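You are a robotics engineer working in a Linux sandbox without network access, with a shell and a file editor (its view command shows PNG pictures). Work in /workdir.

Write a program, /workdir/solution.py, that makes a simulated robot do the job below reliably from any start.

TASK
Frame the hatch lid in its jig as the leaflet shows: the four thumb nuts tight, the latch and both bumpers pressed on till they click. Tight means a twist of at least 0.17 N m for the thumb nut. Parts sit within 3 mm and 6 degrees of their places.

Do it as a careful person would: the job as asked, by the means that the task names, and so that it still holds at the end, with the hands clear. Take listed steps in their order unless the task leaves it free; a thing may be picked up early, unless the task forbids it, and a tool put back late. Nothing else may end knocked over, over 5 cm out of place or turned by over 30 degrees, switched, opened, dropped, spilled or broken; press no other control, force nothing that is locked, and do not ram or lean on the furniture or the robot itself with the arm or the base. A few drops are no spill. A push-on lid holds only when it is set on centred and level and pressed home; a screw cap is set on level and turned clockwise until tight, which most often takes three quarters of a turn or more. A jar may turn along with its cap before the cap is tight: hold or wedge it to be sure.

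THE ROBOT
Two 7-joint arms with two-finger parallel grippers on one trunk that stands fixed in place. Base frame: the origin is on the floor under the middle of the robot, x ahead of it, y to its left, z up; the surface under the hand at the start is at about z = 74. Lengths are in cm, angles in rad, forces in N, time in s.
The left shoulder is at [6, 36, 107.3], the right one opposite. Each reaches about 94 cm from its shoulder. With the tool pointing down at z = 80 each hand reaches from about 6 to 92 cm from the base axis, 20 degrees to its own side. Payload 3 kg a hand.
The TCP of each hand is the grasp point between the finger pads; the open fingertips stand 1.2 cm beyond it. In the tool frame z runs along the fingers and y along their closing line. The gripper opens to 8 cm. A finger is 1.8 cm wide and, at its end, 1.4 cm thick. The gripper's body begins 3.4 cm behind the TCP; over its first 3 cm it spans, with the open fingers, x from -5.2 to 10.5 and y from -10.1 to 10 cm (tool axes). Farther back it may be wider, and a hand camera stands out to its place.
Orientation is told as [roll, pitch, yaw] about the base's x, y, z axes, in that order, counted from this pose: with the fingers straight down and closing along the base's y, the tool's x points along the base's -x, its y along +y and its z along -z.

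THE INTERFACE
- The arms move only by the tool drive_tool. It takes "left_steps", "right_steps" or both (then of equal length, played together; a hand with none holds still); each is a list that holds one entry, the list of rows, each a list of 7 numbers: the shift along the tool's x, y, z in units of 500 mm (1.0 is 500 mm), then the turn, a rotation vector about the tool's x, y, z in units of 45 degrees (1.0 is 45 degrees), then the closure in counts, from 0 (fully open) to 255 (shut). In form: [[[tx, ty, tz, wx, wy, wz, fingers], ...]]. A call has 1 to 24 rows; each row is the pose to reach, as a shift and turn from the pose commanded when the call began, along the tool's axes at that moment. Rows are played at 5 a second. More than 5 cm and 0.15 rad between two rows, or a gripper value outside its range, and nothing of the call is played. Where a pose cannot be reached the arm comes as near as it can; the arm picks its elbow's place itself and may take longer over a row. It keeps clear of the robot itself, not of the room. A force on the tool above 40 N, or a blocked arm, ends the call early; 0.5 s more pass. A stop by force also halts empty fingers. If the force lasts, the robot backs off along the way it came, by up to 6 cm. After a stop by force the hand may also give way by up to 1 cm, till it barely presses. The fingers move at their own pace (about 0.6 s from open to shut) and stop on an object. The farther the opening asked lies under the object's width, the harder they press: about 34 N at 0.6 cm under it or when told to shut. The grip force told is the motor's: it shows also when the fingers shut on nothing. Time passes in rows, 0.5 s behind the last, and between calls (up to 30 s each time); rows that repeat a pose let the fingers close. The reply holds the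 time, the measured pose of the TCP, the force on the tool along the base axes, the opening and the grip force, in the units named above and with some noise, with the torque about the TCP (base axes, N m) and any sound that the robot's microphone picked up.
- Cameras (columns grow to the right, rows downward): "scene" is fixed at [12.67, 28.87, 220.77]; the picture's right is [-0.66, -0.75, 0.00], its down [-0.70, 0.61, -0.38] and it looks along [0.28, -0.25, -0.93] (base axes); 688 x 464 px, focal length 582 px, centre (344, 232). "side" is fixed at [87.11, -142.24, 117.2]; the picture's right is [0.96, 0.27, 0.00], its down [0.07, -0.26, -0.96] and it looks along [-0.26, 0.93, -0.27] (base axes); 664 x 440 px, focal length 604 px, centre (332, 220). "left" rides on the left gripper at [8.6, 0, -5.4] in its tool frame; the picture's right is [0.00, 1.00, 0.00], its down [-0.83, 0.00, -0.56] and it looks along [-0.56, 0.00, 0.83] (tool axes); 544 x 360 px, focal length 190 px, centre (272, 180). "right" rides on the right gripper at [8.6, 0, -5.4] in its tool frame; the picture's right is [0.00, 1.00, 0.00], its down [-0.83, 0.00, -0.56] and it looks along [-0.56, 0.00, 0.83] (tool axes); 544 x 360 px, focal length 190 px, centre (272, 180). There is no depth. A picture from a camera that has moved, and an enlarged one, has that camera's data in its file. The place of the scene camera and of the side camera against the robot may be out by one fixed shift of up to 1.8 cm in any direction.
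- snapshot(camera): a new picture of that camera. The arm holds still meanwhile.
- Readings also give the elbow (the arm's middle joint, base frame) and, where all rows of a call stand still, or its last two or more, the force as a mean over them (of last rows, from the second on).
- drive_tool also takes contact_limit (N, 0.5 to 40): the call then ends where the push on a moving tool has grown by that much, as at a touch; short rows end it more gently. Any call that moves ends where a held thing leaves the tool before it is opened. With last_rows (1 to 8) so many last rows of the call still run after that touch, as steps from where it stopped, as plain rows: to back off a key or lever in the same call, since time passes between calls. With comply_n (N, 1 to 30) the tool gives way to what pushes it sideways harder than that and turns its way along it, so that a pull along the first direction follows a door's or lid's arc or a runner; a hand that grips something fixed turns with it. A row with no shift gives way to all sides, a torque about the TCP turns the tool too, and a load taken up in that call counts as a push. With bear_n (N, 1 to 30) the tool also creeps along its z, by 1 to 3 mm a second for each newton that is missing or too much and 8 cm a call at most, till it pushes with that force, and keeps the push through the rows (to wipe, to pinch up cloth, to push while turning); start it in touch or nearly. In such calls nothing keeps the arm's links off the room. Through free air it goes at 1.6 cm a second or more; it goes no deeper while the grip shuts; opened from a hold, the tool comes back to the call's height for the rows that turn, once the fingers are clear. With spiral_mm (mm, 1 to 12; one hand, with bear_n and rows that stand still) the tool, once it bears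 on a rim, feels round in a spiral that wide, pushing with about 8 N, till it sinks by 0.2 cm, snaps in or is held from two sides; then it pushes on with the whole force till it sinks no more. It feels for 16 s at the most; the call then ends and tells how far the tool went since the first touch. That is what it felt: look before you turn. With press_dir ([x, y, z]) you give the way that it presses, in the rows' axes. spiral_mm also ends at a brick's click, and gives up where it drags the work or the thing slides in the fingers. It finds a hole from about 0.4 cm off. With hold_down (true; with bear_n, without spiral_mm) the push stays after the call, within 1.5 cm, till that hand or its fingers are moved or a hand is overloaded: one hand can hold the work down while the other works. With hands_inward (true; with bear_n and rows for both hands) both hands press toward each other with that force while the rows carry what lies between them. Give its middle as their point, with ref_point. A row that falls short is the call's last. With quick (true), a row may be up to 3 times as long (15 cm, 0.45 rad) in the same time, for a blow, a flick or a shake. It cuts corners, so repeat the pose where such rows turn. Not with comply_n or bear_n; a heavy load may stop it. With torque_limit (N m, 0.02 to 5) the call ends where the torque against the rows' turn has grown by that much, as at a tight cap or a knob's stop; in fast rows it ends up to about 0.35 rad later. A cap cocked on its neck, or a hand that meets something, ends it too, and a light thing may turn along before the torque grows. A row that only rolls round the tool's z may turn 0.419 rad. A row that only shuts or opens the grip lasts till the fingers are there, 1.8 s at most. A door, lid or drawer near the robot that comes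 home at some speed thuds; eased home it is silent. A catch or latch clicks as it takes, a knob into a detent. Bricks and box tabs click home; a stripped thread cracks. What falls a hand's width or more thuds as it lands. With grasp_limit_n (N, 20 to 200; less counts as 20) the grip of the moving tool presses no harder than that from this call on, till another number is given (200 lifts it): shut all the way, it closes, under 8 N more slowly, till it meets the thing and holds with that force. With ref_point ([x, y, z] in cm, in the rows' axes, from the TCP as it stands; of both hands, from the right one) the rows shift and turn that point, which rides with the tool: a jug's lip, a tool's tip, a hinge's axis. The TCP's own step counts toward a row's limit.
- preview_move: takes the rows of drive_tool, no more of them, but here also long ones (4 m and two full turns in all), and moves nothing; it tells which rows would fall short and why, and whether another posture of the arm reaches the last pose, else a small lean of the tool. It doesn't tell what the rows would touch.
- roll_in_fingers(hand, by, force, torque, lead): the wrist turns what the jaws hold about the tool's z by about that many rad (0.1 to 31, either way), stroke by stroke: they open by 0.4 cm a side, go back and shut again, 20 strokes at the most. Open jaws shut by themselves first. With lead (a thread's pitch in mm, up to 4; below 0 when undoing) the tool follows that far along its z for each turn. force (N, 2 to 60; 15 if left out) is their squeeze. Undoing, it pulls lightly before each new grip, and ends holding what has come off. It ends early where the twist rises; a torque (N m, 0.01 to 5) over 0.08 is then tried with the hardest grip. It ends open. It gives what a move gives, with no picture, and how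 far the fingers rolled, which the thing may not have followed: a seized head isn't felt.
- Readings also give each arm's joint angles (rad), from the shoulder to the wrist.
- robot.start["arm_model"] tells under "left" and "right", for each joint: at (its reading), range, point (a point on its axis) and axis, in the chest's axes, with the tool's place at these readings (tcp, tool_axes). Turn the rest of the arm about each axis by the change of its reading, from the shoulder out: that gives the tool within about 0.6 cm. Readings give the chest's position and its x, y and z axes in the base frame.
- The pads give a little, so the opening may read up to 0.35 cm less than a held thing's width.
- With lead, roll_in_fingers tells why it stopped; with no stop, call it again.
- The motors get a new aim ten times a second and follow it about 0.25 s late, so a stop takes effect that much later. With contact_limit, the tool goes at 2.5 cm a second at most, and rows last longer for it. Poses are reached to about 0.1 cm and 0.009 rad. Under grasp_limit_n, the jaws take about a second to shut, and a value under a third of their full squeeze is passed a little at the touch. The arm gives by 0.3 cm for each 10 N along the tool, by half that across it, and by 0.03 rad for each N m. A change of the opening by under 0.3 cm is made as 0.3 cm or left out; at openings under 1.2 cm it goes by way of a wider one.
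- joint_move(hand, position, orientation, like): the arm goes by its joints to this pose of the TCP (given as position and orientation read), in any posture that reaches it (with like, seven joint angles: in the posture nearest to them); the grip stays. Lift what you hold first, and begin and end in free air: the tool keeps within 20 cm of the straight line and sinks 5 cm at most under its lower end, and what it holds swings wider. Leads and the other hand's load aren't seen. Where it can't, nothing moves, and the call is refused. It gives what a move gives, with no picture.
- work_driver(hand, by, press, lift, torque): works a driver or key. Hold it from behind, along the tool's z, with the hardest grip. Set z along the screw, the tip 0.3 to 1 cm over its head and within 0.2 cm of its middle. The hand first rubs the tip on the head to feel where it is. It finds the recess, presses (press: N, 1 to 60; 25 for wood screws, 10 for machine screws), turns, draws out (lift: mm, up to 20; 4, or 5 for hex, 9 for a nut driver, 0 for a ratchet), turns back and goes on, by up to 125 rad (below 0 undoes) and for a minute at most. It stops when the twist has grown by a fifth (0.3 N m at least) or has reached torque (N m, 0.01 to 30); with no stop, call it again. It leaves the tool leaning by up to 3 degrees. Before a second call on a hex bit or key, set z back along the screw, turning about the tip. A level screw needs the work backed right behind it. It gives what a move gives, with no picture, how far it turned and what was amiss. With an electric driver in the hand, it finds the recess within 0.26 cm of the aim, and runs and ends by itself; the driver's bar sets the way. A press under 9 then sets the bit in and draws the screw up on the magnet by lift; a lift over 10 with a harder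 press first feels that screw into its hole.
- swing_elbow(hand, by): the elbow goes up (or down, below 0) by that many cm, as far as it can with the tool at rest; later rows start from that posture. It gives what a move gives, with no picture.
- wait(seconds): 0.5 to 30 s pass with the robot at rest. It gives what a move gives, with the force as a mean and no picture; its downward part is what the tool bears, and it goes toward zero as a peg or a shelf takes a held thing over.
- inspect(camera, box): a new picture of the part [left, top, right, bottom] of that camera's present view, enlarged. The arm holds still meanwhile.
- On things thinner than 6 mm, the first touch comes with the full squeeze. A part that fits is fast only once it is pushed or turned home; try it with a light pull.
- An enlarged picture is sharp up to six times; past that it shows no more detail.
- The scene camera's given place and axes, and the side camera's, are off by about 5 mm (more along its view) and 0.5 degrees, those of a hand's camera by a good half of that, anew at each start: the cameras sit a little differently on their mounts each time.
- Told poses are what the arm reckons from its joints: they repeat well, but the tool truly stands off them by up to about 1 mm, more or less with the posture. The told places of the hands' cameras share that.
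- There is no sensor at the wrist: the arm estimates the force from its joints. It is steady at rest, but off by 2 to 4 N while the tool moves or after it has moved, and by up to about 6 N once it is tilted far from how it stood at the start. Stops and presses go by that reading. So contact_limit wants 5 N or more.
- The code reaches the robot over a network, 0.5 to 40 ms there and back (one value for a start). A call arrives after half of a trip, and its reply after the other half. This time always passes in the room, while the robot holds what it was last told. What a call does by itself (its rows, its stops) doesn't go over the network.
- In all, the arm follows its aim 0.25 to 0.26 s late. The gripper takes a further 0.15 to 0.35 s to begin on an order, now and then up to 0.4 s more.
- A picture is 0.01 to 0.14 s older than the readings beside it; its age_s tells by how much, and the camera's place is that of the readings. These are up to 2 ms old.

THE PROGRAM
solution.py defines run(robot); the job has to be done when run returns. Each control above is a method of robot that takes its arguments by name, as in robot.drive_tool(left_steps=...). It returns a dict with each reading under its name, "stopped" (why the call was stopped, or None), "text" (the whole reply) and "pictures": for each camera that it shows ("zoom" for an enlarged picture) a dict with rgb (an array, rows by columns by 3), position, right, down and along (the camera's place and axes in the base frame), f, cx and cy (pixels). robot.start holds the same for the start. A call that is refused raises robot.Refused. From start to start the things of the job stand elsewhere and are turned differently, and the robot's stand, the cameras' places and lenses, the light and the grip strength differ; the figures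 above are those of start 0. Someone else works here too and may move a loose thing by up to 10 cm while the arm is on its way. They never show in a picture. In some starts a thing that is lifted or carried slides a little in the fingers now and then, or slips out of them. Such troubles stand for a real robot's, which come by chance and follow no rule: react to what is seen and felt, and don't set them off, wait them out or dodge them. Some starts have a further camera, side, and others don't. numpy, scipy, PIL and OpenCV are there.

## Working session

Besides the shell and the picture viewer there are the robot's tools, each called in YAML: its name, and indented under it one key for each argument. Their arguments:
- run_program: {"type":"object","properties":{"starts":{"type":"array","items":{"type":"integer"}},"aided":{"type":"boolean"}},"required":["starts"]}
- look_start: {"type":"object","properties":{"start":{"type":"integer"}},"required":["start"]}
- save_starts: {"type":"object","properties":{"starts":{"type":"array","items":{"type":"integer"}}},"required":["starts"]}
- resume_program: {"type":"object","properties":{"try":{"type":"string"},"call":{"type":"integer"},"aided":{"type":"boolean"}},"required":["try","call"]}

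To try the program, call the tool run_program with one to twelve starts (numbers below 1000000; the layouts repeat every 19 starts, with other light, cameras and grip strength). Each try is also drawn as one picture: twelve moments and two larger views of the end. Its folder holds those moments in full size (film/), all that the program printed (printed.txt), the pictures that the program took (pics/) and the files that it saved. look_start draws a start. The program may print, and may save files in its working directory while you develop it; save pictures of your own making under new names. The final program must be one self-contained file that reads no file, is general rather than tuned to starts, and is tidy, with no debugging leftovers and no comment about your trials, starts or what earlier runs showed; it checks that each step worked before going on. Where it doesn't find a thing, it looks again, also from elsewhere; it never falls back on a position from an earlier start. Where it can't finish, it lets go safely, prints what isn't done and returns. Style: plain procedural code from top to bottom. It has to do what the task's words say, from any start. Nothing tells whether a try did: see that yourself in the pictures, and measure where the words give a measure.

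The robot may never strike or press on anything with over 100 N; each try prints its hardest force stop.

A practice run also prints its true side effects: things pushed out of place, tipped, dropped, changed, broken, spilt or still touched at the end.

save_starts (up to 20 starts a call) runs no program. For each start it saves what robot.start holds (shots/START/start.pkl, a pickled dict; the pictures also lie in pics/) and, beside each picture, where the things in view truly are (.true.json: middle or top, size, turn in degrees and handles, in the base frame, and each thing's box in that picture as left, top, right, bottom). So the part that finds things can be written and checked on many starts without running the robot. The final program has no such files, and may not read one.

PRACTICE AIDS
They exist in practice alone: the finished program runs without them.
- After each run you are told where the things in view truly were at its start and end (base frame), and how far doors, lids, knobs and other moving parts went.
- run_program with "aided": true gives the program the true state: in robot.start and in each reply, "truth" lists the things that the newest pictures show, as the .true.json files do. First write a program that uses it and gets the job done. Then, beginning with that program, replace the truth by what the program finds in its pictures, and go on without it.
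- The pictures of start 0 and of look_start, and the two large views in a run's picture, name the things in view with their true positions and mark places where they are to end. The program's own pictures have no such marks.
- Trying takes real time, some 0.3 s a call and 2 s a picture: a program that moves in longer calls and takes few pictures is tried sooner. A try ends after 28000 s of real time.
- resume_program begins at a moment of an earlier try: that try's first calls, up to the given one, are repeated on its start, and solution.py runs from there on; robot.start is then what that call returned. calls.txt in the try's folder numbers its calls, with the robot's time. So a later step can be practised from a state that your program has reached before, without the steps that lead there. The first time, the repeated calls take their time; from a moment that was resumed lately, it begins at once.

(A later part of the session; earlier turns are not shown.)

```bash
cd /workdir; cat src/25_shapes.py src/30_fit.py
```

```text
# ------------------------------------------------------------------ the parts and the lid
# A part's frame has its origin on its underside, at its middle or its corner hole.

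TUBE = 1.27      # side of the square tube
PLATE = 0.25     # thickness of the hinge strip and the gussets
HOLE = 0.31      # radius of the drilled holes
LID_TOP = 0.9    # height of the lid's sheet over the table
CORNER_HOLES = [(0, 0), (3.6, 0), (0, 3.6)]


def tube_shape(size, hole_at):
    shape, outline = new_shape(), rectangle(-size / 2, size / 2, -TUBE / 2, TUBE / 2)
    add_prism(shape, outline, 0, TUBE)
    add_outline(shape, outline, TUBE)
    add_outline(shape, outline, 0, 0.5)
    for x in (-hole_at, hole_at):
        add_ring(shape, x, 0, TUBE, HOLE)
    for x in (-size / 2, size / 2):
        for y in (-TUBE / 2, TUBE / 2):
            add_line(shape, (x, y, 0), (x, y, TUBE))
    return dict(shape, face=outline, face_z=TUBE, holes=[(-hole_at, 0), (hole_at, 0)])


def bracket_shape():
    shape, k, end = new_shape(), TUBE / 2, 6.0 - TUBE / 2
    outline = [(-k, -k), (end, -k), (end, k), (k, k), (k, end), (-k, end)]
    add_prism(shape, rectangle(-k, end, -k, k), 0, TUBE)
    add_prism(shape, rectangle(-k, k, -k, end), 0, TUBE)
    add_outline(shape, outline, TUBE)
    add_outline(shape, outline, 0, 0.5)
    for x, y in CORNER_HOLES:
        add_ring(shape, x, y, TUBE, HOLE)
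    for x, y in outline:
        add_line(shape, (x, y, 0), (x, y, TUBE))
    return dict(shape, face=outline, face_z=TUBE, holes=CORNER_HOLES)


def plate_shape(outline, holes, tab, tab_foot, tab_top):
    """A drilled plate with an upright tab: a gusset or the hinge."""
    shape = new_shape()
    add_prism(shape, outline, 0, PLATE)
    add_outline(shape, outline, PLATE, 0.3)
    for x, y in holes:
        add_ring(shape, x, y, PLATE, HOLE)
    add_prism(shape, tab, 0, tab_top)
    add_outline(shape, tab, tab_top, 0.4)
    for x, y in tab:
        add_line(shape, (x, y, tab_foot), (x, y, tab_top))
    return dict(shape, face=outline, face_z=PLATE, holes=holes)


def gusset_shape():
    tab = [((out - along) / 2 ** 0.5, (out + along) / 2 ** 0.5) for out, along in rectangle(4.05, 4.25, -2.5, 2.5)]
    outline = [(-0.8, -0.8), (5.8, -0.8), (5.8, 0.2), (0.2, 5.8), (-0.8, 5.8)]
    return plate_shape(outline, CORNER_HOLES, tab, PLATE, 1.3)


def hinge_shape():
    holes = [(0, y) for y in (-12.9, -9.3, 9.3, 12.9)]
    shape = plate_shape(rectangle(-0.9, 0.9, -13.8, 13.8), holes, rectangle(0.95, 1.15, -8, 8), 0.6, 2.6)
    add_prism(shape, rectangle(0.8, 1.3, -8, 8), 0, 0.55)
    return shape


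def circle(radius):
    return [(radius * np.cos(t), radius * np.sin(t)) for t in np.arange(16) * PI / 8]


def nut_shape():
    shape = new_shape()
    add_post(shape, 0, 0, 0, 1.0, 0.6, 0.6)
    add_post(shape, 0, 0, 1.0, 1.66, 1.24, 1.24)
    for z, radius, count in ((0, 0.6, 20), (1.0, 1.24, 24), (1.77, 1.11, 40), (1.77, HOLE, 24)):
        add_ring(shape, 0, 0, z, radius, count)
    return dict(shape, face=circle(1.2), face_z=1.77, holes=[(0, 0)])


def bumper_shape():
    shape = new_shape()
    for z0, z1, r0, r1 in ((0, 0.73, 0.845, 0.845), (0.73, 1.23, 0.845, 0.8), (1.23, 1.44, 0.8, 0.61)):
        add_post(shape, 0, 0, z0, z1, r0, r1)
    for z, radius, count in ((0, 0.845, 40), (0.73, 0.845, 20), (1.44, 0.61, 24)):
        add_ring(shape, 0, 0, z, radius, count)
    return dict(shape, face=circle(0.88), face_z=0.7, holes=[(0, 0)])


def latch_shape():
    shape, body = new_shape(), rectangle(-1.7, 1.7, -2, 2)
    plate, tongue = rectangle(-0.6, 1.0, -1.1, 1.1), rectangle(-3.57, -1.75, -0.67, 0.67)
    add_prism(shape, body, 0, 2.68)
    add_outline(shape, body, 0, 0.2)
    for x, y in body:
        add_line(shape, (x, y, 0), (x, y, 0.75), 0.2)
    add_outline(shape, rectangle(-1.63, 1.63, -1.93, 1.93), 2.69, 0.4)
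    add_prism(shape, plate, 2.68, 2.8)
    add_outline(shape, plate, 2.8, 0.12)
    add_prism(shape, tongue, 1.5, 2.24)
    add_outline(shape, tongue, 2.24, 0.3)
    face = [(1.7, -2), (1.7, 2), (-1.7, 2), (-1.7, 0.7), (-3.6, 0.7), (-3.6, -0.7), (-1.7, -0.7), (-1.7, -2)]
    return dict(shape, face=face, face_z=2.0, holes=[(0, -1.1), (0, 1.1)])


def lid_shape():
    """The sheet with its pins; x points to the hinge side, and z counts from the sheet's top."""
    shape, outline = new_shape(), rectangle(-9.89, 9.89, -13.89, 13.89)
    add_prism(shape, outline, -LID_TOP, 0)
    add_outline(shape, outline, 0, 0.3)
    pins = [(-5.8, y, 0.8) for y in (-1.1, 1.1)]
    for a, b in itertools.product((-1, 1), repeat=2):
        pins += [(8.9 * a, 12.9 * b, 2.58), (8.9 * a, 9.3 * b, 1.8), (5.3 * a, 12.9 * b, 1.8),
                 (8.9 * a, 5.0 * b, 2.0 if a < 0 else 1.15), (2.0 * a, 12.9 * b, 1.15), (6.0 * a, 4.5 * b, 1.15)]
    for x, y, top in pins:
        radius, tip = (0.295, 0.2) if top > 2.5 else (0.255, 0.122)
        add_post(shape, x, y, 0, top - 0.19, radius, radius)
        add_post(shape, x, y, top - 0.19, top, radius, tip)
        add_ring(shape, x, y, top, tip, 8)
        add_ring(shape, x, y, 0, radius, 10)
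    return dict(shape, face=outline, face_z=0.0, pins=np.array(pins))


def jig_shape():
    """The wooden blocks round the lid's corners, in the lid's frame."""
    shape = new_shape()
    for a, b in itertools.product((-1, 1), repeat=2):
        add_prism(shape, rectangle(9.9 * a, 11.5 * a, 9.0 * b, 15.5 * b), -LID_TOP, 0.1)
        add_prism(shape, rectangle(5.0 * a, 11.5 * a, 13.9 * b, 15.5 * b), -LID_TOP, 0.1)
    return shape


def leaflet_shape():
    """The leaflet on its easel; the origin is the middle of its foot, and it leans back along x."""
    shape, back, half, top = new_shape(), 15.5, 21.4, 27.3
    add_line(shape, (0, -half, 0.2), (0, half, 0.2), 0.5)
    for y in (-half, half):
        add_line(shape, (0, y, 0.2), (back, y, top), 0.3)
    for x in np.arange(0, back, 0.5):
        shape["corners"].append(np.array([(*at, (x + 0.5) * top / back) for at in rectangle(x, back + 3, -half, half)]))
    return shape


def hand_shape(opening):
    """The fingers and the front of the gripper's body, in the tool's frame."""
    shape = new_shape()
    for side in (-1, 1):
        tip = ((-0.02, 1.25), (1.45, 1.25), (-0.02, -1.0), (2.0, -1.0))
        shank = ((0.2, -0.8), (2.3, -0.2), (0.6, -3.6), (4.0, -3.6))
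        for half, section in ((1.0, tip), (1.25, shank)):
            add_solid(shape, [(x, side * (opening / 2 + y), z) for x in (-half, half) for y, z in section])
    add_prism(shape, rectangle(-3, 3, -10, 10), -6, -3.3)
    return shape


LID, JIG, LEAFLET = lid_shape(), jig_shape(), leaflet_shape()
SHAPES = {"bracket": bracket_shape(), "short tube": tube_shape(6.9, 2.0), "long tube": tube_shape(14.9, 5.0),
          "rib": tube_shape(16.2, 6.0), "hinge": hinge_shape(), "gusset": gusset_shape(), "nut": nut_shape(),
          "latch": latch_shape(), "bumper": bumper_shape()}


# ------------------------------------------------------------------ fitting a model to pictures

def project(view, points):
    """Pixels and depths of points in a view."""
    local = apply(inverse(view["camera"]), points)
    depth = np.maximum(local[..., 2], 0.1)
    return view["centre"] + view["f"] * local[..., :2] / depth[..., None], depth


def outline_points(shape, eye):
    """The shape's edge points and directions, with the flanks of its posts as seen from eye."""
    points, along = [shape["points"]], [shape["along"]]
    for x, y, z0, z1, r0, r1 in shape["posts"]:
        slope = (r1 - r0) / (z1 - z0)
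        lean = (r0 + slope * (eye[2] - z0)) / max(np.hypot(eye[0] - x, eye[1] - y), 0.01)
        count = int(np.clip((z1 - z0) / 0.12, 2, 12))
        share = (np.arange(count) + 0.5)[:, None] / count
        for side in (-1, 1) if abs(lean) < 0.95 else ():
            turn = np.arctan2(eye[1] - y, eye[0] - x) + side * np.arccos(lean)
            a = np.array([x + r0 * np.cos(turn), y + r0 * np.sin(turn), z0])
            b = np.array([x + r1 * np.cos(turn), y + r1 * np.sin(turn), z1])
            points.append(a + share * (b - a))
            along.append(np.tile((b - a) / length(b - a), (count, 1)))
    return np.concatenate(points), np.concatenate(along)


def hidden(points, eye, things, inset=0.012):
    """Which points lie behind a solid of things, a list of (shape, pose), as seen from eye."""
    out = np.zeros(len(points), bool)
    for shape, pose in things:
        back = inverse(pose)
        start, end = apply(back, points), apply(back, eye)
        for planes in shape["solids"]:
            a = start @ planes[:, :3].T + planes[:, 3] + inset
            b = planes[:, :3] @ end + planes[:, 3] + inset
            cross = a / np.where(np.abs(a - b) < 1e-9, 1e-9, a - b)
            enter = np.where(a > 0, np.where(b > 0, 2.0, cross), 0.0).max(1)
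            leave = np.where((a <= 0) & (b > 0), cross, 1.0).min(1)
            out |= enter < leave
    return out


def tones(view):
    """Log brightness and two colour ratios of the picture, lightly smoothed."""
    if "tones" not in view:
        r, g, b = cv2.split(np.log(cv2.GaussianBlur(view["rgb"].astype(np.float32), (0, 0), 0.8) + 12))
        view["tones"] = cv2.merge([(r + g + b) / 3, 0.9 * (r - b), 0.9 * (g - (r + b) / 2)])
    return view["tones"]


def find_edges(view, shape, pose, reach, things):
    """Looks across each visible edge point for steps in the picture, up to reach cm either way."""
    eye = view["camera"][:3, 3]
    own, along = outline_points(shape, apply(inverse(pose), eye))
    points = apply(pose, own)
    pixel, depth = project(view, points)
    tangent = project(view, apply(pose, own + 0.01 * along))[0] - pixel
    scale = view["f"] / depth
    stretch = np.linalg.norm(tangent, axis=1) + 1e-9
    height, width = view["rgb"].shape[:2]
    keep = np.flatnonzero((pixel > 4).all(1) & (pixel < (width - 4, height - 4)).all(1) & (stretch > 0.002 * scale))
    keep = keep[~hidden(points[keep], eye, [(shape, pose)] + list(things) + view["hand"])]
    if len(keep) < 4:
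        return None
    own, points, pixel, scale = own[keep], points[keep], pixel[keep], scale[keep]
    tangent = tangent[keep] / stretch[keep, None]
    normal = np.c_[-tangent[:, 1], tangent[:, 0]]
    span = int(np.clip(reach * np.median(scale), 5, 70)) + 2
    across = np.arange(-span, span + 1)
    strips = []
    for aside in (-1.5, 0.0, 1.5):
        at = (pixel[:, None] + across[:, None] * normal[:, None] + aside * tangent[:, None] - 0.5).astype(np.float32)
        strips.append(cv2.remap(tones(view), at, None, cv2.INTER_LINEAR, borderMode=cv2.BORDER_REPLICATE))
    mean = sum(strips) / 3
    step = np.linalg.norm(mean[:, 2:] - mean[:, :-2], axis=2) / 2
    askew = np.linalg.norm(strips[2] - strips[0], axis=2)[:, 1:-1] / 3
    before, here, after = step[:, :-2], step[:, 1:-1], step[:, 2:]
    clean = np.maximum(here - askew[:, 1:-1], 0) * ((here >= before) & (here > after))
    offset = across[2:-2] + np.clip(0.5 * (before - after) / np.minimum(before - 2 * here + after, -1e-9), -0.5, 0.5)
    local = apply(inverse(view["camera"]), points)
    gain = scale[:, None] * np.c_[normal, -(normal * local[:, :2]).sum(1) / local[:, 2]]
    gain_own = gain @ view["camera"][:3, :3].T @ pose[:3, :3]
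    return dict(strength=clean ** 2 / (clean ** 2 + 0.018 ** 2), offset=offset, scale=scale, pixel=pixel,
                slopes=np.c_[gain_own, np.cross(own, gain_own)])


def best_guess(edges, guesses, blur):
    """The row of guesses (pose steps) that lays most edge points on steps in the pictures."""
    score = np.zeros(len(guesses))
    for found in edges:
        sigma = max(1.0, blur * np.median(found["scale"]))
        size = found["strength"].shape[1]
        near = np.exp(-0.5 * (np.arange(-int(2.5 * sigma), int(2.5 * sigma) + 1) / sigma) ** 2)
        likely = np.exp(ndimage.grey_dilation(np.log(found["strength"] + 1e-3), structure=np.log(near)[None]))
        likely = np.pad(likely, ((0, 0), (1, 1)))
        rows = np.arange(0, len(likely), 1 + len(likely) // 400)
        column = np.rint(guesses @ found["slopes"][rows].T + size // 2 + 1).astype(int)
        score += likely[rows, np.clip(column, 0, size + 1)].sum(1) * len(likely) / len(rows)
    return guesses[np.argmax(score)]


def match(found, step, blur):
    """For each edge point, the likeliest step in the picture: its offset, its weight and the tolerance."""
    sigma = np.hypot(0.7, blur * found["scale"])
    miss = found["offset"] - (found["slopes"] @ step)[:, None]
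    likely = found["strength"] * np.exp(-0.5 * (miss / sigma[:, None]) ** 2)
    pick = np.arange(len(likely)), likely.argmax(1)
    return found["offset"][pick], likely[pick], sigma


def fit(shape, pose, views, search, free, things=()):
    """Fits a shape to the views; gives its pose, the share of its edges that were found, and their number.

    search: how far the pose may be out along its six ways; free: how far each may give in the fine fit.
    """
    radius = np.linalg.norm(shape["points"], axis=1).mean()
    lever = np.array([1, 1, 1, radius, radius, radius])
    wide, give, total = np.array(search, float) * lever, np.maximum(free, 1e-7), np.zeros(6)
    for stage in range(3):
        reach = max(length(wide), 0.15) * 1.1 if stage == 0 else 0.15
        edges = [found for view in views for found in [find_edges(view, shape, pose, reach, things)] if found]
        if not edges:
            return pose, 0.0, 0
        step, blur = np.zeros(6), 0.04
        if stage == 0 and wide.any():
            blur = max(0.04, (np.prod(2 * wide[wide > 0]) / 3000) ** (1 / np.count_nonzero(wide)) * 0.7)
            ticks = [np.linspace(-w, w, 2 * int(np.ceil(0.7 * w / blur)) + 1) for w in wide]
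            step = best_guess(edges, np.array(list(itertools.product(*ticks))) / lever, blur)
            total -= step
        for blur in np.geomspace(blur, 0.015, 5):
            normal, target = np.diag(give ** -2.0), -total / give ** 2
            for found in edges:
                offset, weight, sigma = match(found, step, blur)
                weighted = found["slopes"].T * (weight / sigma ** 2 / 4)
                normal, target = normal + weighted @ found["slopes"], target + weighted @ offset
            step = np.linalg.solve(normal, target)
        total += step
        pose = pose @ nudge(step)
    weights = np.concatenate([match(found, step, 0.025)[1] for found in edges])
    return pose, float(weights.mean()), len(weights)
```

```bash
cd /workdir; cat src/40_motion.py src/50_map.py src/55_room.py
```

```text
# ------------------------------------------------------------------ the arms

HANDS = ("left", "right")
SIDE = {"left": 1, "right": -1}
DOWN = np.diag([-1.0, 1.0, -1.0, 1.0])
TIP = 1.2                 # from the TCP to the fingertips
STRETCH = (24.0, 71.4)    # least and most distance from the shoulder to the wrist
TURN = 2.6                # most turn of the wrist from the middle of its range
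state = {}


class Trouble(Exception):
    """A step did not work out."""


def call(control, **arguments):
    """Works a control of the robot and keeps its readings."""
    reply = getattr(state["robot"], control)(**arguments)
    state["readings"].update({name: value for name, value in reply.items() if name != "pictures"})
    state["heard"] += str(reply.get("heard", ""))
    return reply


def reading(hand, name):
    return np.array(state["readings"][f"{hand}_{name}"], float)


def tool_at(x, y, z, yaw=0.0, pitch=0.0, roll=0.0):
    pose = frame(x, y, z)
    pose[:3, :3] = Rotation.from_euler("xyz", (roll, pitch, yaw)).as_matrix()
    return pose @ DOWN


def tool(hand):
    return tool_at(*reading(hand, "position"), *reading(hand, "orientation")[::-1])


def raised(pose, height):
    return frame(z=height) @ pose


def posture(hand, poses):
    """For tool poses: the distance from the shoulder to the wrist, and the wrist's turn from its middle."""
    axis = poses[..., :3, 2]
    flange = poses[..., :3, 3] - state["shoulder"][hand] - 20.7 * axis
    out = flange * (1, 1, 0)
    out = out - axis * (out * axis).sum(-1, keepdims=True)
    out = out / np.linalg.norm(out, axis=-1, keepdims=True)
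    turn = SIDE[hand] * PI / 4 - np.arctan2((out * poses[..., :3, 1]).sum(-1), -(out * poses[..., :3, 0]).sum(-1))
    return np.linalg.norm(flange - 8.8 * out, axis=-1), wrap(turn)


def to_polar(hand, pose):
    """A tool pose as radius, azimuth and height about the shoulder, and turn, pitch and roll of the wrist."""
    x, y = pose[:2, 3] - state["shoulder"][hand][:2]
    roll, pitch, yaw = Rotation.from_matrix((pose @ DOWN)[:3, :3]).as_euler("xyz")
    azimuth = np.arctan2(y, x)
    return np.array([np.hypot(x, y), azimuth, pose[2, 3], wrap(yaw - azimuth + SIDE[hand] * PI / 4), pitch, roll])


def from_polar(hand, polar):
    radius, azimuth, z, turn, pitch, roll = polar
    x, y = state["shoulder"][hand][:2] + radius * np.array([np.cos(azimuth), np.sin(azimuth)])
    return tool_at(x, y, z, turn + azimuth - SIDE[hand] * PI / 4, pitch, roll)


def within_reach(hand, pose):
    """The pose, drawn toward the shoulder or pushed away from it until the arm reaches it with ease."""
    for _ in range(3):
        stretch = posture(hand, pose)[0]
        pose = from_polar(hand, to_polar(hand, pose) + [np.clip(stretch, STRETCH[0], STRETCH[1] - 2) - stretch, 0, 0, 0, 0, 0])
    return pose


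def arc(hand, start, goal):
    """Poses that swing round the shoulder from start to goal."""
    a, b = to_polar(hand, start), to_polar(hand, goal)
    count = int(max(length(goal[:3, 3] - start[:3, 3]) / 2, length(b[3:] - a[3:]) / 0.1)) + 2
    return [within_reach(hand, from_polar(hand, polar)) for polar in np.linspace(a, b, count)[1:-1]]


def paced(poses, pace):
    """Rows along the way through the poses, at most pace cm apart, easing in and out."""
    steps = [between(a, b) for a, b in zip(poses, poses[1:])]
    ends = np.cumsum([0] + [max(length(step[:3]) / pace, length(step[3:]) / min(0.125, 0.04 * pace), 1e-6) for step in steps])
    weights = np.ones(int(np.ceil(ends[-1])))
    if len(weights) > 2:
        weights = np.r_[0.5, weights[1:], 0.5]
    places = np.interp(np.cumsum(weights) / weights.sum() * ends[-1], ends, np.arange(len(ends)))
    return [poses[i] @ nudge(steps[i] * (place - i)) for place in places for i in [min(int(place), len(steps) - 1)]]


def play(hand, poses, **options):
    """Drives the tool through the poses, a row each; gives the last reply.

    Rows count from the commanded pose, round which the joints stick a little; state["aim"] follows it.
    """
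    unit = np.array([50, 50, 50, PI / 4, PI / 4, PI / 4])
    for first in range(0, len(poses), 24):
        chunk = poses[first:first + 24]
        rows = [[*map(float, between(state["aim"][hand], pose) / unit), state["closure"][hand]] for pose in chunk]
        reply = call("drive_tool", **{f"{hand}_steps": [rows]}, **options)
        miss = between(chunk[-1], tool(hand))
        off = reply["stopped"] or "bear_n" in options or length(miss[:3]) > 0.18 or length(miss[3:]) > 0.02
        state["aim"][hand] = tool(hand) if off else chunk[-1] @ nudge(0.35 * miss)
        if hand in state["held"] and not holds(hand, state["held"][hand]["kind"]):
            part = state["held"].pop(hand)
            part["pose"] = tool(hand) @ part["in_hand"]
            raise Trouble(f"the {part['kind']} slipped out of the fingers")
        if reply["stopped"]:
            break
    return reply


def move(hand, *goals, pace=4.0, **options):
    return play(hand, paced([state["aim"][hand], *goals], pace), **options)


def settle(hand, goal, points, tolerance):
    """Creeps up on the goal until the points, which ride with the tool, are over their places; gives the miss."""
    for attempt in range(9):
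        miss = np.linalg.norm((apply(tool(hand), points) - apply(goal, points)) * (1, 1, 0.3), axis=1).max()
        if miss < tolerance * (1 + 0.12 * attempt) or attempt == 8:
            return miss
        if move(hand, goal, pace=0.5, contact_limit=10)["stopped"]:
            raise Trouble(f"the {hand} hand met something")


def choose_opening(hand, opening):
    """Sets the opening that the next rows ask for."""
    state["closure"][hand] = float(np.clip(255 * (1 - opening / 8), 0, 255))


def set_fingers(hand, opening):
    choose_opening(hand, opening)
    play(hand, [state["aim"][hand]])


def width(hand):
    return float(reading(hand, "gripper_width"))


def holds(hand, kind):
    return width(hand) > 0.3 * PINCHES[kind][0]


# ------------------------------------------------------------------ the hand cameras

def camera_pose(picture):
    pose = np.eye(4)
    pose[:3, :3] = Rotation.from_matrix(np.array([picture["right"], picture["down"], picture["along"]]).T).as_matrix()
    pose[:3, 3] = picture["position"]
    return pose


def take(hand, box):
    """An enlarged picture of a box of the hand's camera, as a view with the camera's corrected pose."""
    picture = call("inspect", camera=hand, box=[float(edge) for edge in box])["pictures"]["zoom"]
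    told = camera_pose(picture)
    return dict(rgb=picture["rgb"], f=picture["f"], centre=np.array([picture["cx"], picture["cy"]]),
                camera=told @ state["mount_error"][hand], hand=[(hand_shape(width(hand)), tool(hand))])


def views_of(hand, points, zoom=1.0):
    """Views that cover the points, enlarged at least zoom times."""
    lens = state["lens"][hand]
    size = lens["size"]
    pixel, depth = project(dict(lens, camera=tool(hand) @ state["mount"][hand] @ state["mount_error"][hand]), points)
    pixel = np.clip(pixel[depth > 1], 0, size)
    if not len(pixel):
        return []
    low, extent = pixel.min(0), np.ptp(pixel, axis=0) + 1
    tiles = np.ceil(extent / size * zoom - 0.1).clip(1).astype(int)
    box = size * np.clip((extent / tiles / size).max() * 1.06, 1 / 6, 1)
    views = []
    for tile in itertools.product(*map(range, tiles)):
        corner = np.clip(low + (np.array(tile) + 0.5) * extent / tiles - box / 2, 0, size - box)
        views.append(take(hand, [*corner, *(corner + box)]))
    return views


def begin(robot):
    start = robot.start
    state.update(robot=robot, readings={name: value for name, value in start.items() if name != "pictures"},
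                 aim={}, closure={}, shoulder={}, mount={}, mount_error={}, lens={}, held={}, heard="", setbacks=0,
                 table=74.0, lid=None, leaflet=None, parts=[], bare=np.zeros(MAP_SIZE, bool))
    for hand in HANDS:
        picture = start["pictures"][hand] if hand in start["pictures"] else call("snapshot", camera=hand)["pictures"][hand]
        state["aim"][hand], state["closure"][hand] = tool(hand), 0.0
        state["shoulder"][hand] = np.array(start["chest position"]) + start["arm_model"][hand]["point"][1]
        state["mount"][hand] = inverse(tool(hand)) @ camera_pose(picture)
        state["mount_error"][hand] = np.eye(4)
        state["lens"][hand] = dict(f=picture["f"], centre=np.array([picture["cx"], picture["cy"]]),
                                   size=np.array(picture["rgb"].shape[1::-1], float))

# ------------------------------------------------------------------ finding things on the table

CELL = 0.25      # side of a cell of the table maps
SYMMETRY = {"short tube": 2, "long tube": 2, "rib": 2, "nut": 0, "bumper": 0}    # like turns; 0: round


def hand_mask(view):
    """1 where the picture is free of the hand."""
    free = np.ones(view["rgb"].shape[:2], np.uint8)
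    for shape, pose in view["hand"]:
        for corners in shape["corners"]:
            hull = cv2.convexHull(np.clip(project(view, apply(pose, corners))[0], -9000, 9000).astype(np.int32))
            cv2.fillConvexPoly(free, hull, 0)
    return cv2.erode(free, np.ones((5, 5)), borderValue=0)


def table_map(views, area, z):
    """Lays views from one place on the level plane at z, over the area (x0, x1, y0, y1).

    Gives for each cell how wood-coloured it is, how much it stands out as a small thing, and whether it was seen.
    """
    x, y = np.meshgrid(np.arange(area[0], area[1], CELL), np.arange(area[2], area[3], CELL), indexing="ij")
    points = np.dstack([x, y, np.full(x.shape, z)])
    warmth, glare, count = np.zeros((3,) + x.shape, np.float32)
    for view in views:
        pixel = (project(view, points)[0] - 0.5).astype(np.float32)
        seen = cv2.remap(hand_mask(view), pixel, None, cv2.INTER_NEAREST) > 0
        if seen.any():
            tone = cv2.remap(tones(view), pixel, None, cv2.INTER_LINEAR, borderMode=cv2.BORDER_REFLECT)
            usual = cv2.medianBlur((tone[..., 0] * 44).astype(np.uint8), 33) / 44
            warmth, glare, count = warmth + seen * tone[..., 1], glare + seen * (tone[..., 0] - usual), count + seen
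    warmth, glare = (np.float32(layer / np.maximum(count, 1)) for layer in (warmth, glare))
    wood = cv2.morphologyEx(warmth, cv2.MORPH_CLOSE, cv2.getStructuringElement(cv2.MORPH_ELLIPSE, (25, 25)))
    stands_out = np.clip((wood - warmth + 0.5 * np.maximum(glare - 0.1, 0) - 0.07) / 0.16, 0, 1) * (count > 0)
    return warmth, np.float32(stands_out), count > 0


def stencil(outline, yaw, margin=0.0, radius=0.0):
    """The turned outline, grown by margin, as a square picture round its origin that spans at least radius."""
    corners = np.array(outline) @ frame(yaw=yaw)[:2, :2].T
    half = int(max(np.linalg.norm(corners, axis=1).max() + 3.5, radius) / CELL)
    out = np.zeros((2 * half + 1,) * 2, np.uint8)
    cv2.fillPoly(out, [np.rint((corners[:, ::-1] / CELL + half) * 16).astype(np.int32)], 1, shift=4)
    return np.float32(ndimage.distance_transform_edt(out == 0) * CELL <= margin) if margin else np.float32(out)


def slide(layer, kernel):
    return cv2.filter2D(layer, -1, kernel, borderType=cv2.BORDER_CONSTANT)


def spots(stands_out, kind):
    """Cells and turns at which the kind's outline fits things that stand out, each with the area that it explains."""
    outline, turns = SHAPES[kind]["face"], SYMMETRY.get(kind, 1)
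    size = np.ptp(outline, axis=0).max()
    yaws = np.arange(0, 2 * PI / turns, min(0.9 / size, 0.2)) if turns else [0.0]
    best, best_yaw = np.full(stands_out.shape, -1.0, np.float32), np.zeros(stands_out.shape)
    for yaw in yaws:
        inner = stencil(outline, yaw)
        score = slide(stands_out, (inner - (stencil(outline, yaw, 1.2) - stencil(outline, yaw, 0.4))) / inner.sum())
        best, best_yaw = np.maximum(best, score), np.where(score > best, yaw, best_yaw)
    peaks = np.argwhere((best > 0.3) & (best == ndimage.maximum_filter(best, 9)))
    return [((best[i, j] - 0.3) * inner.sum(), i, j, best_yaw[i, j]) for i, j in peaks]


def footprint(kind, pose):
    """Points that cover the part's outline, on the table."""
    inner = stencil(SHAPES[kind]["face"], 0.0)
    return apply(pose, np.c_[(np.argwhere(inner[::2, ::2] > 0) * 2 - len(inner) // 2) * CELL, [0] * int(inner[::2, ::2].sum())])[:, :2]


def gap(a, b):
    """The least distance between two sets of points."""
    return float(np.linalg.norm(a[:, None] - b[None], axis=2).min())


def fit_flat(kind, pose, views, things=()):
    """Fits a part that lies flat near the pose, and tries it turned round where its outline leaves doubt."""
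    turn = 0.9 / np.ptp(SHAPES[kind]["face"], axis=0).max() if SYMMETRY.get(kind, 1) else 0
    yaws = {"hinge": (0, PI), "latch": (0, PI / 2, PI, -PI / 2)}.get(kind, (0,))
    return max((fit(SHAPES[kind], pose @ frame(yaw=yaw), views, (0.7, 0.7, 0, 0, 0, turn), (1, 1, 0.04, 0, 0, turn), things)
                for yaw in yaws), key=lambda found: found[1])


def find_parts(views, area, kinds):
    """The parts that lie on the table in the area, as seen in views from one place."""
    table, eye = state["table"], views[0]["camera"][:3, 3]
    stands_out = table_map(views, area, table + 1.0)[1]
    guesses = []
    for kind in kinds:
        for explained, i, j, yaw in spots(stands_out, kind):
            seen_at = np.array([area[0] + i * CELL, area[2] + j * CELL]) - eye[:2]
            x, y = eye[:2] + seen_at * (eye[2] - table - SHAPES[kind]["face_z"]) / (eye[2] - table - 1.0)
            guesses.append((explained, kind, frame(x, y, table, yaw)))
    parts, sure = [], []
    for explained, kind, pose in sorted(guesses, key=lambda guess: -guess[0]):
        points = footprint(kind, pose)
        if any(explained < 0.6 * more and gap(points, other) < 0.3 for more, other in sure):
            continue
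        pose, share, count = fit_flat(kind, pose, views)
        if share > (0.34 if kind == "nut" else 0.45) and count > 30:
            parts.append(dict(kind=kind, pose=pose, share=share, merit=(share - 0.33) * explained ** 0.5))
            if share > 0.6:
                sure.append((explained, points))
    return distinct(parts)


def distinct(parts):
    """Of parts that overlap, the best one."""
    kept = []
    for part in sorted(parts, key=lambda part: -part["merit"]):
        points = footprint(part["kind"], part["pose"])
        if all(gap(points, footprint(other["kind"], other["pose"])) > 0.4 for other in kept):
            kept.append(part)
    return kept


def find_lid(views, area):
    """The pose of the lid, a grey sheet amid the wood, and the share of its edges that were found."""
    warmth, _, seen = table_map(views, area, state["table"] + LID_TOP)
    warmth = np.float32(np.where(seen, warmth, np.median(warmth[seen])))
    best = (-1.0, None)
    for yaw in np.arange(-PI / 2, PI / 2, 0.06):
        inner = stencil(LID["face"], yaw)
        band = stencil(LID["face"], yaw, 2.5) - inner
        rim = inner - cv2.erode(inner, np.ones((17, 17)))
        score = slide(warmth, band / band.sum() - rim / rim.sum())
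        i, j = np.unravel_index(score.argmax(), score.shape)
        if score[i, j] > best[0]:
            best = (score[i, j], frame(area[0] + i * CELL, area[2] + j * CELL, state["table"] + LID_TOP, yaw))
    return fit(LID, best[1], views, (0.7, 0.7, 1.0, 0, 0, 0.04), (1, 1, 1, 0, 0, 0.1))[:2]



def find_leaflet(views, lid):
    """The pose of the leaflet, whose white foot stands on the wood behind the lid; None if it isn't seen."""
    area = (lid[0, 3] + 8, lid[0, 3] + 50, lid[1, 3] - 50, lid[1, 3] + 50)
    warmth, _, seen = table_map(views, area, state["table"])
    warmth = np.float32(np.where(seen, warmth - np.percentile(warmth[seen], 80), -0.1))
    best = (0.12, None)
    for yaw in np.arange(-0.7, 0.7, 0.025):
        sheet, front, back = (stencil(outline, yaw, radius=30) for outline in (
            rectangle(0.3, 3, -21, 21), rectangle(-2.5, 2, -25, 25), rectangle(-0.3, 3, -22.5, 22.5)))
        band = np.maximum(front - back, 0)
        score = slide(warmth, band / band.sum() - sheet / sheet.sum())
        i, j = np.unravel_index(score.argmax(), score.shape)
        if score[i, j] > best[0]:
            best = (score[i, j], frame(area[0] + i * CELL, area[2] + j * CELL, state["table"], yaw))
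    if best[1] is not None:
        return fit(LEAFLET, best[1], views, (0, 2, 0, 0, 0, 0), (0, 1, 0, 0, 0, 0))[0]


# ------------------------------------------------------------------ keeping clear

MAP_CORNER = np.array([0.0, -100.0])
MAP_SIZE = (520, 800)


def cells(points):
    """The index of points in the maps of the whole table."""
    index = np.clip(np.rint((points[..., :2] - MAP_CORNER) / CELL).astype(int), 0, np.array(MAP_SIZE) - 1)
    return index[..., 0], index[..., 1]


def disc(radius):
    return cv2.getStructuringElement(cv2.MORPH_ELLIPSE, (2 * int(radius / CELL) + 1,) * 2)


def standing(skip=None):
    """The parts that are not in a hand, as (shape, pose)."""
    return [(SHAPES[part["kind"]], part["pose"]) for part in state["parts"]
            if part is not skip and all(part is not held for held in state["held"].values())]


def height_maps(skip=None):
    """The height of all that is known to stand on the table: as it is, grown a little, and grown more."""
    things = standing(skip) + [(LID, state["lid"]), (JIG, state["lid"]), (LEAFLET, state["leaflet"])]
    solids = [apply(pose, corners) for shape, pose in things if pose is not None for corners in shape["corners"]]
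    top = np.full(MAP_SIZE, state["table"], np.float32)
    for corners in sorted(solids, key=lambda corners: corners[:, 2].max()):
        hull = cv2.convexHull(np.rint((corners[:, :2] - MAP_CORNER)[:, ::-1] / CELL * 16).astype(np.int32))
        cv2.fillConvexPoly(top, hull, float(corners[:, 2].max()), shift=4)
    return top, cv2.dilate(top, disc(0.5)), cv2.dilate(top, disc(1.0))


def grid(x0, x1, y0, y1, z, step):
    xs, ys = (np.linspace(a, b, int(np.ceil(abs(b - a) / step)) + 1) for a, b in ((x0, x1), (y0, y1)))
    return np.array([(x, y, z) for x in xs for y in ys])


def finger_points(opening):
    """Points on the fingers, in the tool's frame."""
    layers = ((TIP, 0, 1.4), (0.2, 1.65, 1.65), (-1.0, 2.1, 2.1), (-2.2, 3.1, 3.1))
    one = np.concatenate([grid(-0.9, 0.9, opening / 2 + a, opening / 2 + b, z, 0.36) for z, a, b in layers])
    return np.r_[one, one * (1, -1, 1)]


BODY_POINTS = np.concatenate([grid(-3.3, 3.3, -10.2, 10.2, -3.4, 1.7), grid(-5.2, -5.2, -6, 6, -3.4, 1.5),
                              grid(5, 10.8, -2.2, 2.2, -4.2, 1.5)]
                             + [[(7 * x, 7 * y, z) for x, y in circle(1)] for z in (-10, -16, -22)])


def clearance(top, poses, points):
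    """For each pose, how far its lowest point stays over the height map."""
    world = points @ np.swapaxes(poses[..., :3, :3], -1, -2) + poses[..., None, :3, 3]
    return (world[..., 2] - top[cells(world)]).min(-1)


def effort(hand, poses, opening, maps):
    """How awkward each tool pose is for the arm; endless where it can't get there or the hand has no room."""
    stretch, turn = posture(hand, poses)
    spare = TURN - np.abs(turn) - 0.7 * np.hypot(poses[..., 0, 2], poses[..., 1, 2])
    across = -SIDE[hand] * poses[..., 1, 3]
    cost = 0.25 * np.maximum(stretch - 66, 0) + 3 * np.maximum(stretch - 70.5, 0)
    cost += 1.5 * np.maximum(0.5 - spare, 0) + 0.04 * np.maximum(across, 0)
    good = (stretch > STRETCH[0]) & (stretch < STRETCH[1]) & (spare > 0) & (across < 0.6 * poses[..., 0, 3] - 6)
    fingers, chosen = finger_points(opening), poses[good]
    cost[good] += np.where((clearance(maps[0], chosen, fingers) > 0.05) & (clearance(maps[2], chosen, BODY_POINTS) > 0.4),
                           1.5 * (clearance(maps[1], chosen, fingers) < 0.05), np.inf)
    return np.where(good, cost, np.inf)


def travel(hand, goal):
    """Takes the tool to the goal, no higher over all that stands on the table than it has to go."""
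    other = HANDS[1 - HANDS.index(hand)]
    if length(tool(other)[:3, 3] - parking(other)[:3, 3]) > 3 and not np.allclose(goal, parking(hand)):
        travel(other, parking(other))
    start, top = tool(hand), height_maps()[2]
    points = np.r_[finger_points(width(hand)), finger_points(8 - state["closure"][hand] * 8 / 255), BODY_POINTS]
    if hand in state["held"]:
        part = state["held"][hand]
        points = np.r_[points, apply(part["in_hand"], SHAPES[part["kind"]]["points"])]
    else:
        top = np.maximum(top, state["table"] + 3)
    way = [start, *arc(hand, start, goal), goal]
    heights = np.array([pose[2, 3] for pose in way])
    least = heights + 0.6 - clearance(top, np.array(way), points)
    least = ndimage.grey_dilation(least, structure=-1.5 * np.abs(np.arange(-12, 13)).clip(1) + 1.5, mode="nearest")
    way = [raised(pose, lift) for pose, lift in zip(way, np.maximum(least - heights, 0))]
    reply = move(hand, *way, goal, pace=2.5 if hand in state["held"] else 4.2)
    if reply["stopped"] or length(tool(hand)[:3, 3] - goal[:3, 3]) > 1.5:
        raise Trouble(f"the {hand} arm was held up on its way")


def parking(hand):
    return tool_at(38, 40 * SIDE[hand], state["table"] + 28)
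```

```bash
cd /workdir; cat src/60_survey.py src/70_plan.py
```

```text
# ------------------------------------------------------------------ looking round

def look_down(hand, x, y, height, pitch, area, yaw=0.0):
    """Brings the camera over a place, or as near as it gets; gives views of the area."""
    pose = tool_at(x, y, state["table"] + height, yaw, pitch)
    pose[:3, 3] -= pose[:3, :3] @ state["mount"][hand][:3, 3]
    choose_opening(hand, 8)
    travel(hand, within_reach(hand, pose))
    return views_of(hand, grid(*area, state["table"], 5), 2.6)


def locate_lid():
    """Finds the lid, and with it the table's height."""
    for hand, x, y in (("left", 56, 6), ("left", 42, 6), ("right", 64, -8), ("right", 50, -25), ("left", 50, 30)):
        area = (x - 18, x + 32, y - 32, y + 32)
        views = look_down(hand, x, y, 40, 0.2, area)
        guess = state["table"]
        for state["table"] in guess + np.array([0.0, -2, 2, -4, 4]):
            pose, share = find_lid(views, area)
            if share > 0.48:
                state.update(lid=pose, table=pose[2, 3] - LID_TOP)
                return
        state["table"] = guess
    raise Trouble("the lid was not found")


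def aimed_at(hand, point, turn, pitch, distance):
    """The tool pose at which the camera looks at the point from that distance."""
    pose = from_polar(hand, [*to_polar(hand, tool_at(*point))[:3], turn, pitch, 0])
    pose[:3, 3] = point - pose[:3, :3] @ apply(state["mount"][hand], (0, 0, distance))
    return pose


def calibrate(hand):
    """Finds how the camera truly sits on the hand, from the lid as seen from several sides."""
    lid, sights, maps = state["lid"], [], height_maps()
    for number, turn in enumerate(SIDE[hand] * np.array([2.1, 1.0, -0.2, -1.2, -2.1])):
        poses = np.array([aimed_at(hand, lid[:3, 3], turn, pitch, 24) for pitch in (0.3, 0.15, 0, -0.3)[::(-1) ** number]])
        for pose in poses[np.isfinite(effort(hand, poses, 8, maps))][:1]:
            travel(hand, pose)
            views = views_of(hand, apply(lid, LID["points"]), 2.6)
            seen, share, _ = fit(LID, lid, views, (0.7, 0.7, 0.7, 0, 0, 0), (1, 1, 1, 0.05, 0.05, 0.05))
            if share > 0.4:
                sights.append((views[0]["camera"], seen))
    if len(sights) < 3:
        raise Trouble(f"the {hand} camera did not make out the lid")

    def misses(steps):
        out = [between(lid @ nudge(steps[:6]), camera @ nudge(steps[6:]) @ inverse(camera) @ seen) for camera, seen in sights]
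        return np.r_[np.ravel(out * np.array([1, 1, 1, 10, 10, 10])), steps[3:5] * 10, steps[6:] * (0.1, 0.1, 0.1, 5, 5, 5)]

    steps = least_squares(misses, np.zeros(12), loss="soft_l1", f_scale=0.05).x
    lid = lid @ nudge(steps[:6])
    state["mount_error"][hand] = state["mount_error"][hand] @ nudge(steps[6:])
    state.update(lid=frame(*lid[:3, 3], heading(lid)), table=lid[2, 3] - LID_TOP)


def off_limits(part):
    """Whether the part would lie in the jig or in the leaflet."""
    points = np.c_[footprint(part["kind"], part["pose"]), np.zeros(len(footprint(part["kind"], part["pose"])))]
    inside = (np.abs(apply(inverse(state["lid"]), points)[:, :2]) < (12, 16)).all(1)
    if state["leaflet"] is not None:
        x, y, _ = apply(inverse(state["leaflet"]), points).T
        inside |= (x > -0.2) & (np.abs(y) < 21)
    return inside.mean() > 0.2


def scan(hand, x, y, height, pitch, area, yaw=0.0):
    """Looks at an area of the table, and notes the loose parts and the bare wood there."""
    views = look_down(hand, x, y, height, pitch, area, yaw)
    if state["leaflet"] is None and abs(y - state["lid"][1, 3]) < 10 and area[1] > state["lid"][0, 3] + 30:
        state["leaflet"] = find_leaflet(views, state["lid"])
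    warmth, stands_out, seen = table_map(views, area, state["table"])
    wood = seen & (stands_out < 0.5) & (warmth > np.percentile(warmth[seen], 80) - 0.2)
    places = np.moveaxis(np.indices(wood.shape), 0, -1) * CELL + (area[0], area[2])
    state["bare"][cells(places[wood])] = True
    fitted = [part for part in state["parts"] if "slot" in part]
    found = [part for part in find_parts(views, area, SHAPES) if not off_limits(part)]
    state["parts"] = fitted + distinct([part for part in state["parts"] if "slot" not in part] + found)


def survey(hand, shift=0.0):
    """Scans the hand's side of the table; a shift gives other places to look from."""
    x, y = state["lid"][:2, 3]
    middle = (0,) if hand == "left" else ()
    for aside in middle + (35 * SIDE[hand],):
        stations = ((x + 1 - shift, 0.05, (x - 6, x + 36)), (x - 12 + shift, 0.3, (x - 28, x + 8)))
        for ahead, pitch, span in stations[::-1 if aside and middle else 1]:
            scan(hand, ahead, y + aside + shift * SIDE[hand], 39 - shift, pitch, (*span, y + aside - 30, y + aside + 30))


# ------------------------------------------------------------------ planning a carry

# For each kind: the thickness that is pinched, the least height of the fingertips over the part's underside,
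# and the places where it may be pinched, as x, y, the way the wall runs there, and a cost.
ROUND = [(0, 0, yaw, 0) for yaw in np.arange(8) * PI / 8]
PINCHES = {
    "bracket": (TUBE, 0.3, [(s * np.cos(yaw), s * np.sin(yaw), yaw, 0.4 * (s - 2.2))
                            for yaw in (0, PI / 2) for s in (2.2, 3.2, 4.3)]),
    "short tube": (TUBE, 0.3, [(s, 0, 0, 0.4 * abs(s)) for s in (0, -1.2, 1.2, -2.4, 2.4)]),
    "long tube": (TUBE, 0.3, [(s, 0, 0, 0.4 * abs(s)) for s in (0, -2, 2, -4, 4, -6, 6)]),
    "rib": (TUBE, 0.3, [(s, 0, 0, 0.4 * abs(s)) for s in (0, -2, 2, -4, 4, -6, 6)]),
    "hinge": (0.2, 1.0, [(1.05, s, PI / 2, 0.4 * abs(s)) for s in (0, -2, 2, -4, 4, -6, 6)]),
    "gusset": (0.2, 0.45, [((4.15 - s) / 2 ** 0.5, (4.15 + s) / 2 ** 0.5, -PI / 4, 0.6 * abs(s)) for s in (0, -1.2, 1.2)]),
    "nut": (2.48, 0.65, ROUND),
    "latch": (4.0, 1.45, [(0, 0, 0, 0)]),
    "bumper": (1.69, 0.35, ROUND)}
LEANS = (0, 0.14, -0.14, 0.28, -0.28, 0.42, -0.42, 0.55)
ROLLS = (0, 0.13, -0.13, 0.24, -0.24)
DICE = np.random.default_rng(0)    # varies the choice of grip after a setback
PICK_ROOM, DROP_ROOM = 1.0, 0.7    # how much wider than the part the fingers open, to take it and to let it go


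def opening_for(kind, room):
    return max(PINCHES[kind][0] + room, 1.4)


def grips_of(kind):
    """The ways to grip a kind: tool poses in the part's frame as it is taken and as it is held, and their costs.

    The tool may lean along the pinched wall. It may also roll across it; the wall then squares up in the fingers.
    """
    _, low, places = PINCHES[kind]
    rolls = ROLLS if SYMMETRY.get(kind, 1) else (0,)
    taken, held, costs = [], [], []
    for (x, y, yaw, cost), flip, lean, roll in itertools.product(places, (0, PI), LEANS, rolls):
        dip = 0.85 * abs(np.sin(lean)) + max((opening_for(kind, PICK_ROOM) / 2 + 1.4) * abs(np.sin(roll)) - 0.17, 0)
        tips, leaning = frame(x, y, low + dip + 0.3, yaw + flip), tool_at(0, 0, 0, pitch=lean) @ frame(z=0.3 - TIP)
        taken.append(tips @ nudge((0, 0, 0, roll, 0, 0)) @ leaning)
        held.append(tips @ leaning)
        costs.append(cost + 5 * abs(lean) + 14 * abs(roll))
    return np.array(taken), np.array(held), costs + state["setbacks"] * DICE.random(len(costs))


def alike(kind, pose):
    """The poses that look the same as this one."""
    turns = SYMMETRY.get(kind, 1) or 16
    return [pose @ frame(yaw=2 * PI * turn / turns) for turn in range(turns)]


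def fitting_effort(hand, kind, poses, maps):
    """The effort of tool poses that fit a part, best with the camera facing the lid's middle."""
    inward = state["lid"][:2, 3] - poses[..., :2, 3]
    cost = effort(hand, poses, opening_for(kind, DROP_ROOM), maps) + 0.04 * (inward * poses[..., :2, 0]).sum(-1)
    return np.where(poses[..., 2, 2] > -0.999, np.inf, cost) if kind == "nut" else cost


def resting_places(kind, maps, near):
    """Poses at which a part can lie free on the table or on the sheet, the nearest first."""
    lid, outline = state["lid"], np.c_[footprint(kind, np.eye(4)), np.zeros(len(footprint(kind, np.eye(4))))]
    outline = outline[::1 + len(outline) // 40]
    bare = cv2.erode(np.uint8(state["bare"]), disc(2.0)) > 0
    centres = apply(lid, grid(-24, 18, -45, 45, 0, 3))
    for x, y, _ in centres[np.argsort(np.linalg.norm(centres[:, :2] - near, axis=1))]:
        on_sheet = (np.abs(apply(inverse(lid), (x, y, 0))[:2]) < (7, 11)).all()
        z = lid[2, 3] if on_sheet else state["table"]
        for yaw in np.arange(8 // (SYMMETRY.get(kind, 1) or 8)) * PI / 4:
            pose = frame(x, y, z, yaw) @ frame(*-outline.mean(0))
            under = cells(apply(pose, outline))
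            if maps[2][under].max() < z + 0.03 and (maps[0][under].min() > z - 0.03 if on_sheet else bare[under].all()):
                yield pose


def doubt(part):
    return 25 * max(0.55 - part["share"], 0)


def plan_carry(parts, slots):
    """The best carry that brings one of the parts into a slot, or to a place from where it gets there better.

    Gives the part, the hand, the grip as taken and as held, the goal, and the slot or None; None if there is no way.
    """
    kind, lid = parts[0]["kind"], state["lid"]
    taken, held, costs = grips_of(kind)
    opening, carries, known = opening_for(kind, PICK_ROOM), [], []
    goals = [(slot, lid @ pose) for slot in slots for pose in alike(kind, slot)]
    for part in parts:
        maps = height_maps(part)
        taking = np.array([effort(hand, part["pose"] @ taken, opening, maps) for hand in HANDS]) + doubt(part)
        fitting = np.array([[fitting_effort(hand, kind, goal @ held, maps) for hand in HANDS] for _, goal in goals])
        total = taking + fitting + 1.5 * costs
        goal, hand, grip = np.unravel_index(total.argmin(), total.shape)
        carries.append((total.min(), part, HANDS[hand], taken[grip], held[grip], *goals[goal][::-1]))
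        known.append((part, maps, taking + costs, fitting.min(0) + 1.5 * costs))
    for part, maps, taking, fitting in known:
        if min(carry[0] for carry in carries) < 4 or np.isinf(taking.min()):
            continue
        firsts, seconds = np.argsort(taking.min(0))[:24], np.argsort(fitting.min(0))[:48]
        for rest in itertools.islice(resting_places(kind, maps, lid[:2, 3] - (6, 0)), 120):
            turned = np.array(alike(kind, rest))
            first = taking[:, firsts] + np.stack([effort(hand, turned[:, None] @ held[firsts], opening, maps) for hand in HANDS], 1)
            second = fitting[:, seconds] + [effort(hand, rest @ taken[seconds], opening, maps) for hand in HANDS]
            turn, hand, grip = np.unravel_index(first.argmin(), first.shape)
            cost = 3.5 + 0.6 * first.min() + second.min() + 0.4 * doubt(part) + 0.03 * length(rest[:2, 3] - lid[:2, 3])
            carries.append((cost, part, HANDS[hand], taken[firsts[grip]], held[firsts[grip]], turned[turn], None))
    best = min(carries, key=lambda carry: carry[0])
    return best[1:] if np.isfinite(best[0]) else None


def plan_rake(part):
    """A way to drag a part that can't be gripped where it lies: the hand, and the tool's first and last pose."""
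    kind, table = part["kind"], state["table"]
    outline, maps, without = footprint(kind, part["pose"]), height_maps(), height_maps(part)
    taken, _, costs = grips_of(kind)
    middle, top, rakes = outline.mean(0), np.concatenate(SHAPES[kind]["corners"])[:, 2].max(), []
    for yaw, far in itertools.product(np.arange(16) * PI / 8, (3.5, 8)):
        way = frame(yaw=yaw)[:2, 0]
        along, aside = ((outline - middle) @ frame(yaw=yaw)[:2, :2]).T
        if without[1][cells(outline[:, None] + np.linspace(0, far, 9)[:, None] * way)].max() > table + 0.05:
            continue
        after = frame(*far * way) @ part["pose"] @ taken
        gain = min(20, *((effort(hand, after, opening_for(kind, PICK_ROOM), without) + costs).min() for hand in HANDS))
        for hand, lean, flip in itertools.product(HANDS, (0.2, 0.45, 0.7), (0, PI)):
            x, y = middle + (along[np.abs(aside) < 1.6].min() - 0.9 * np.cos(lean) - top * np.tan(lean) - 0.5) * way
            first = tool_at(x, y, table + 0.15 + 0.9 * np.sin(lean), yaw, lean) @ frame(z=-TIP, yaw=flip)
            stroke = np.array([frame(*step * way) @ first for step in np.linspace(0, far + 0.6, 6)])
            cost = effort(hand, first[None], 0, maps)[0] + effort(hand, stroke, 0, without).max()
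            rakes.append((cost + gain + 0.1 * length(middle + far * way - state["lid"][:2, 3]), hand, first, stroke[-1]))
    best = min(rakes, key=lambda rake: rake[0], default=(np.inf,))
    if np.isinf(best[0]):
        raise Trouble(f"no way was found to get at a {kind}")
    return best[1:]
```

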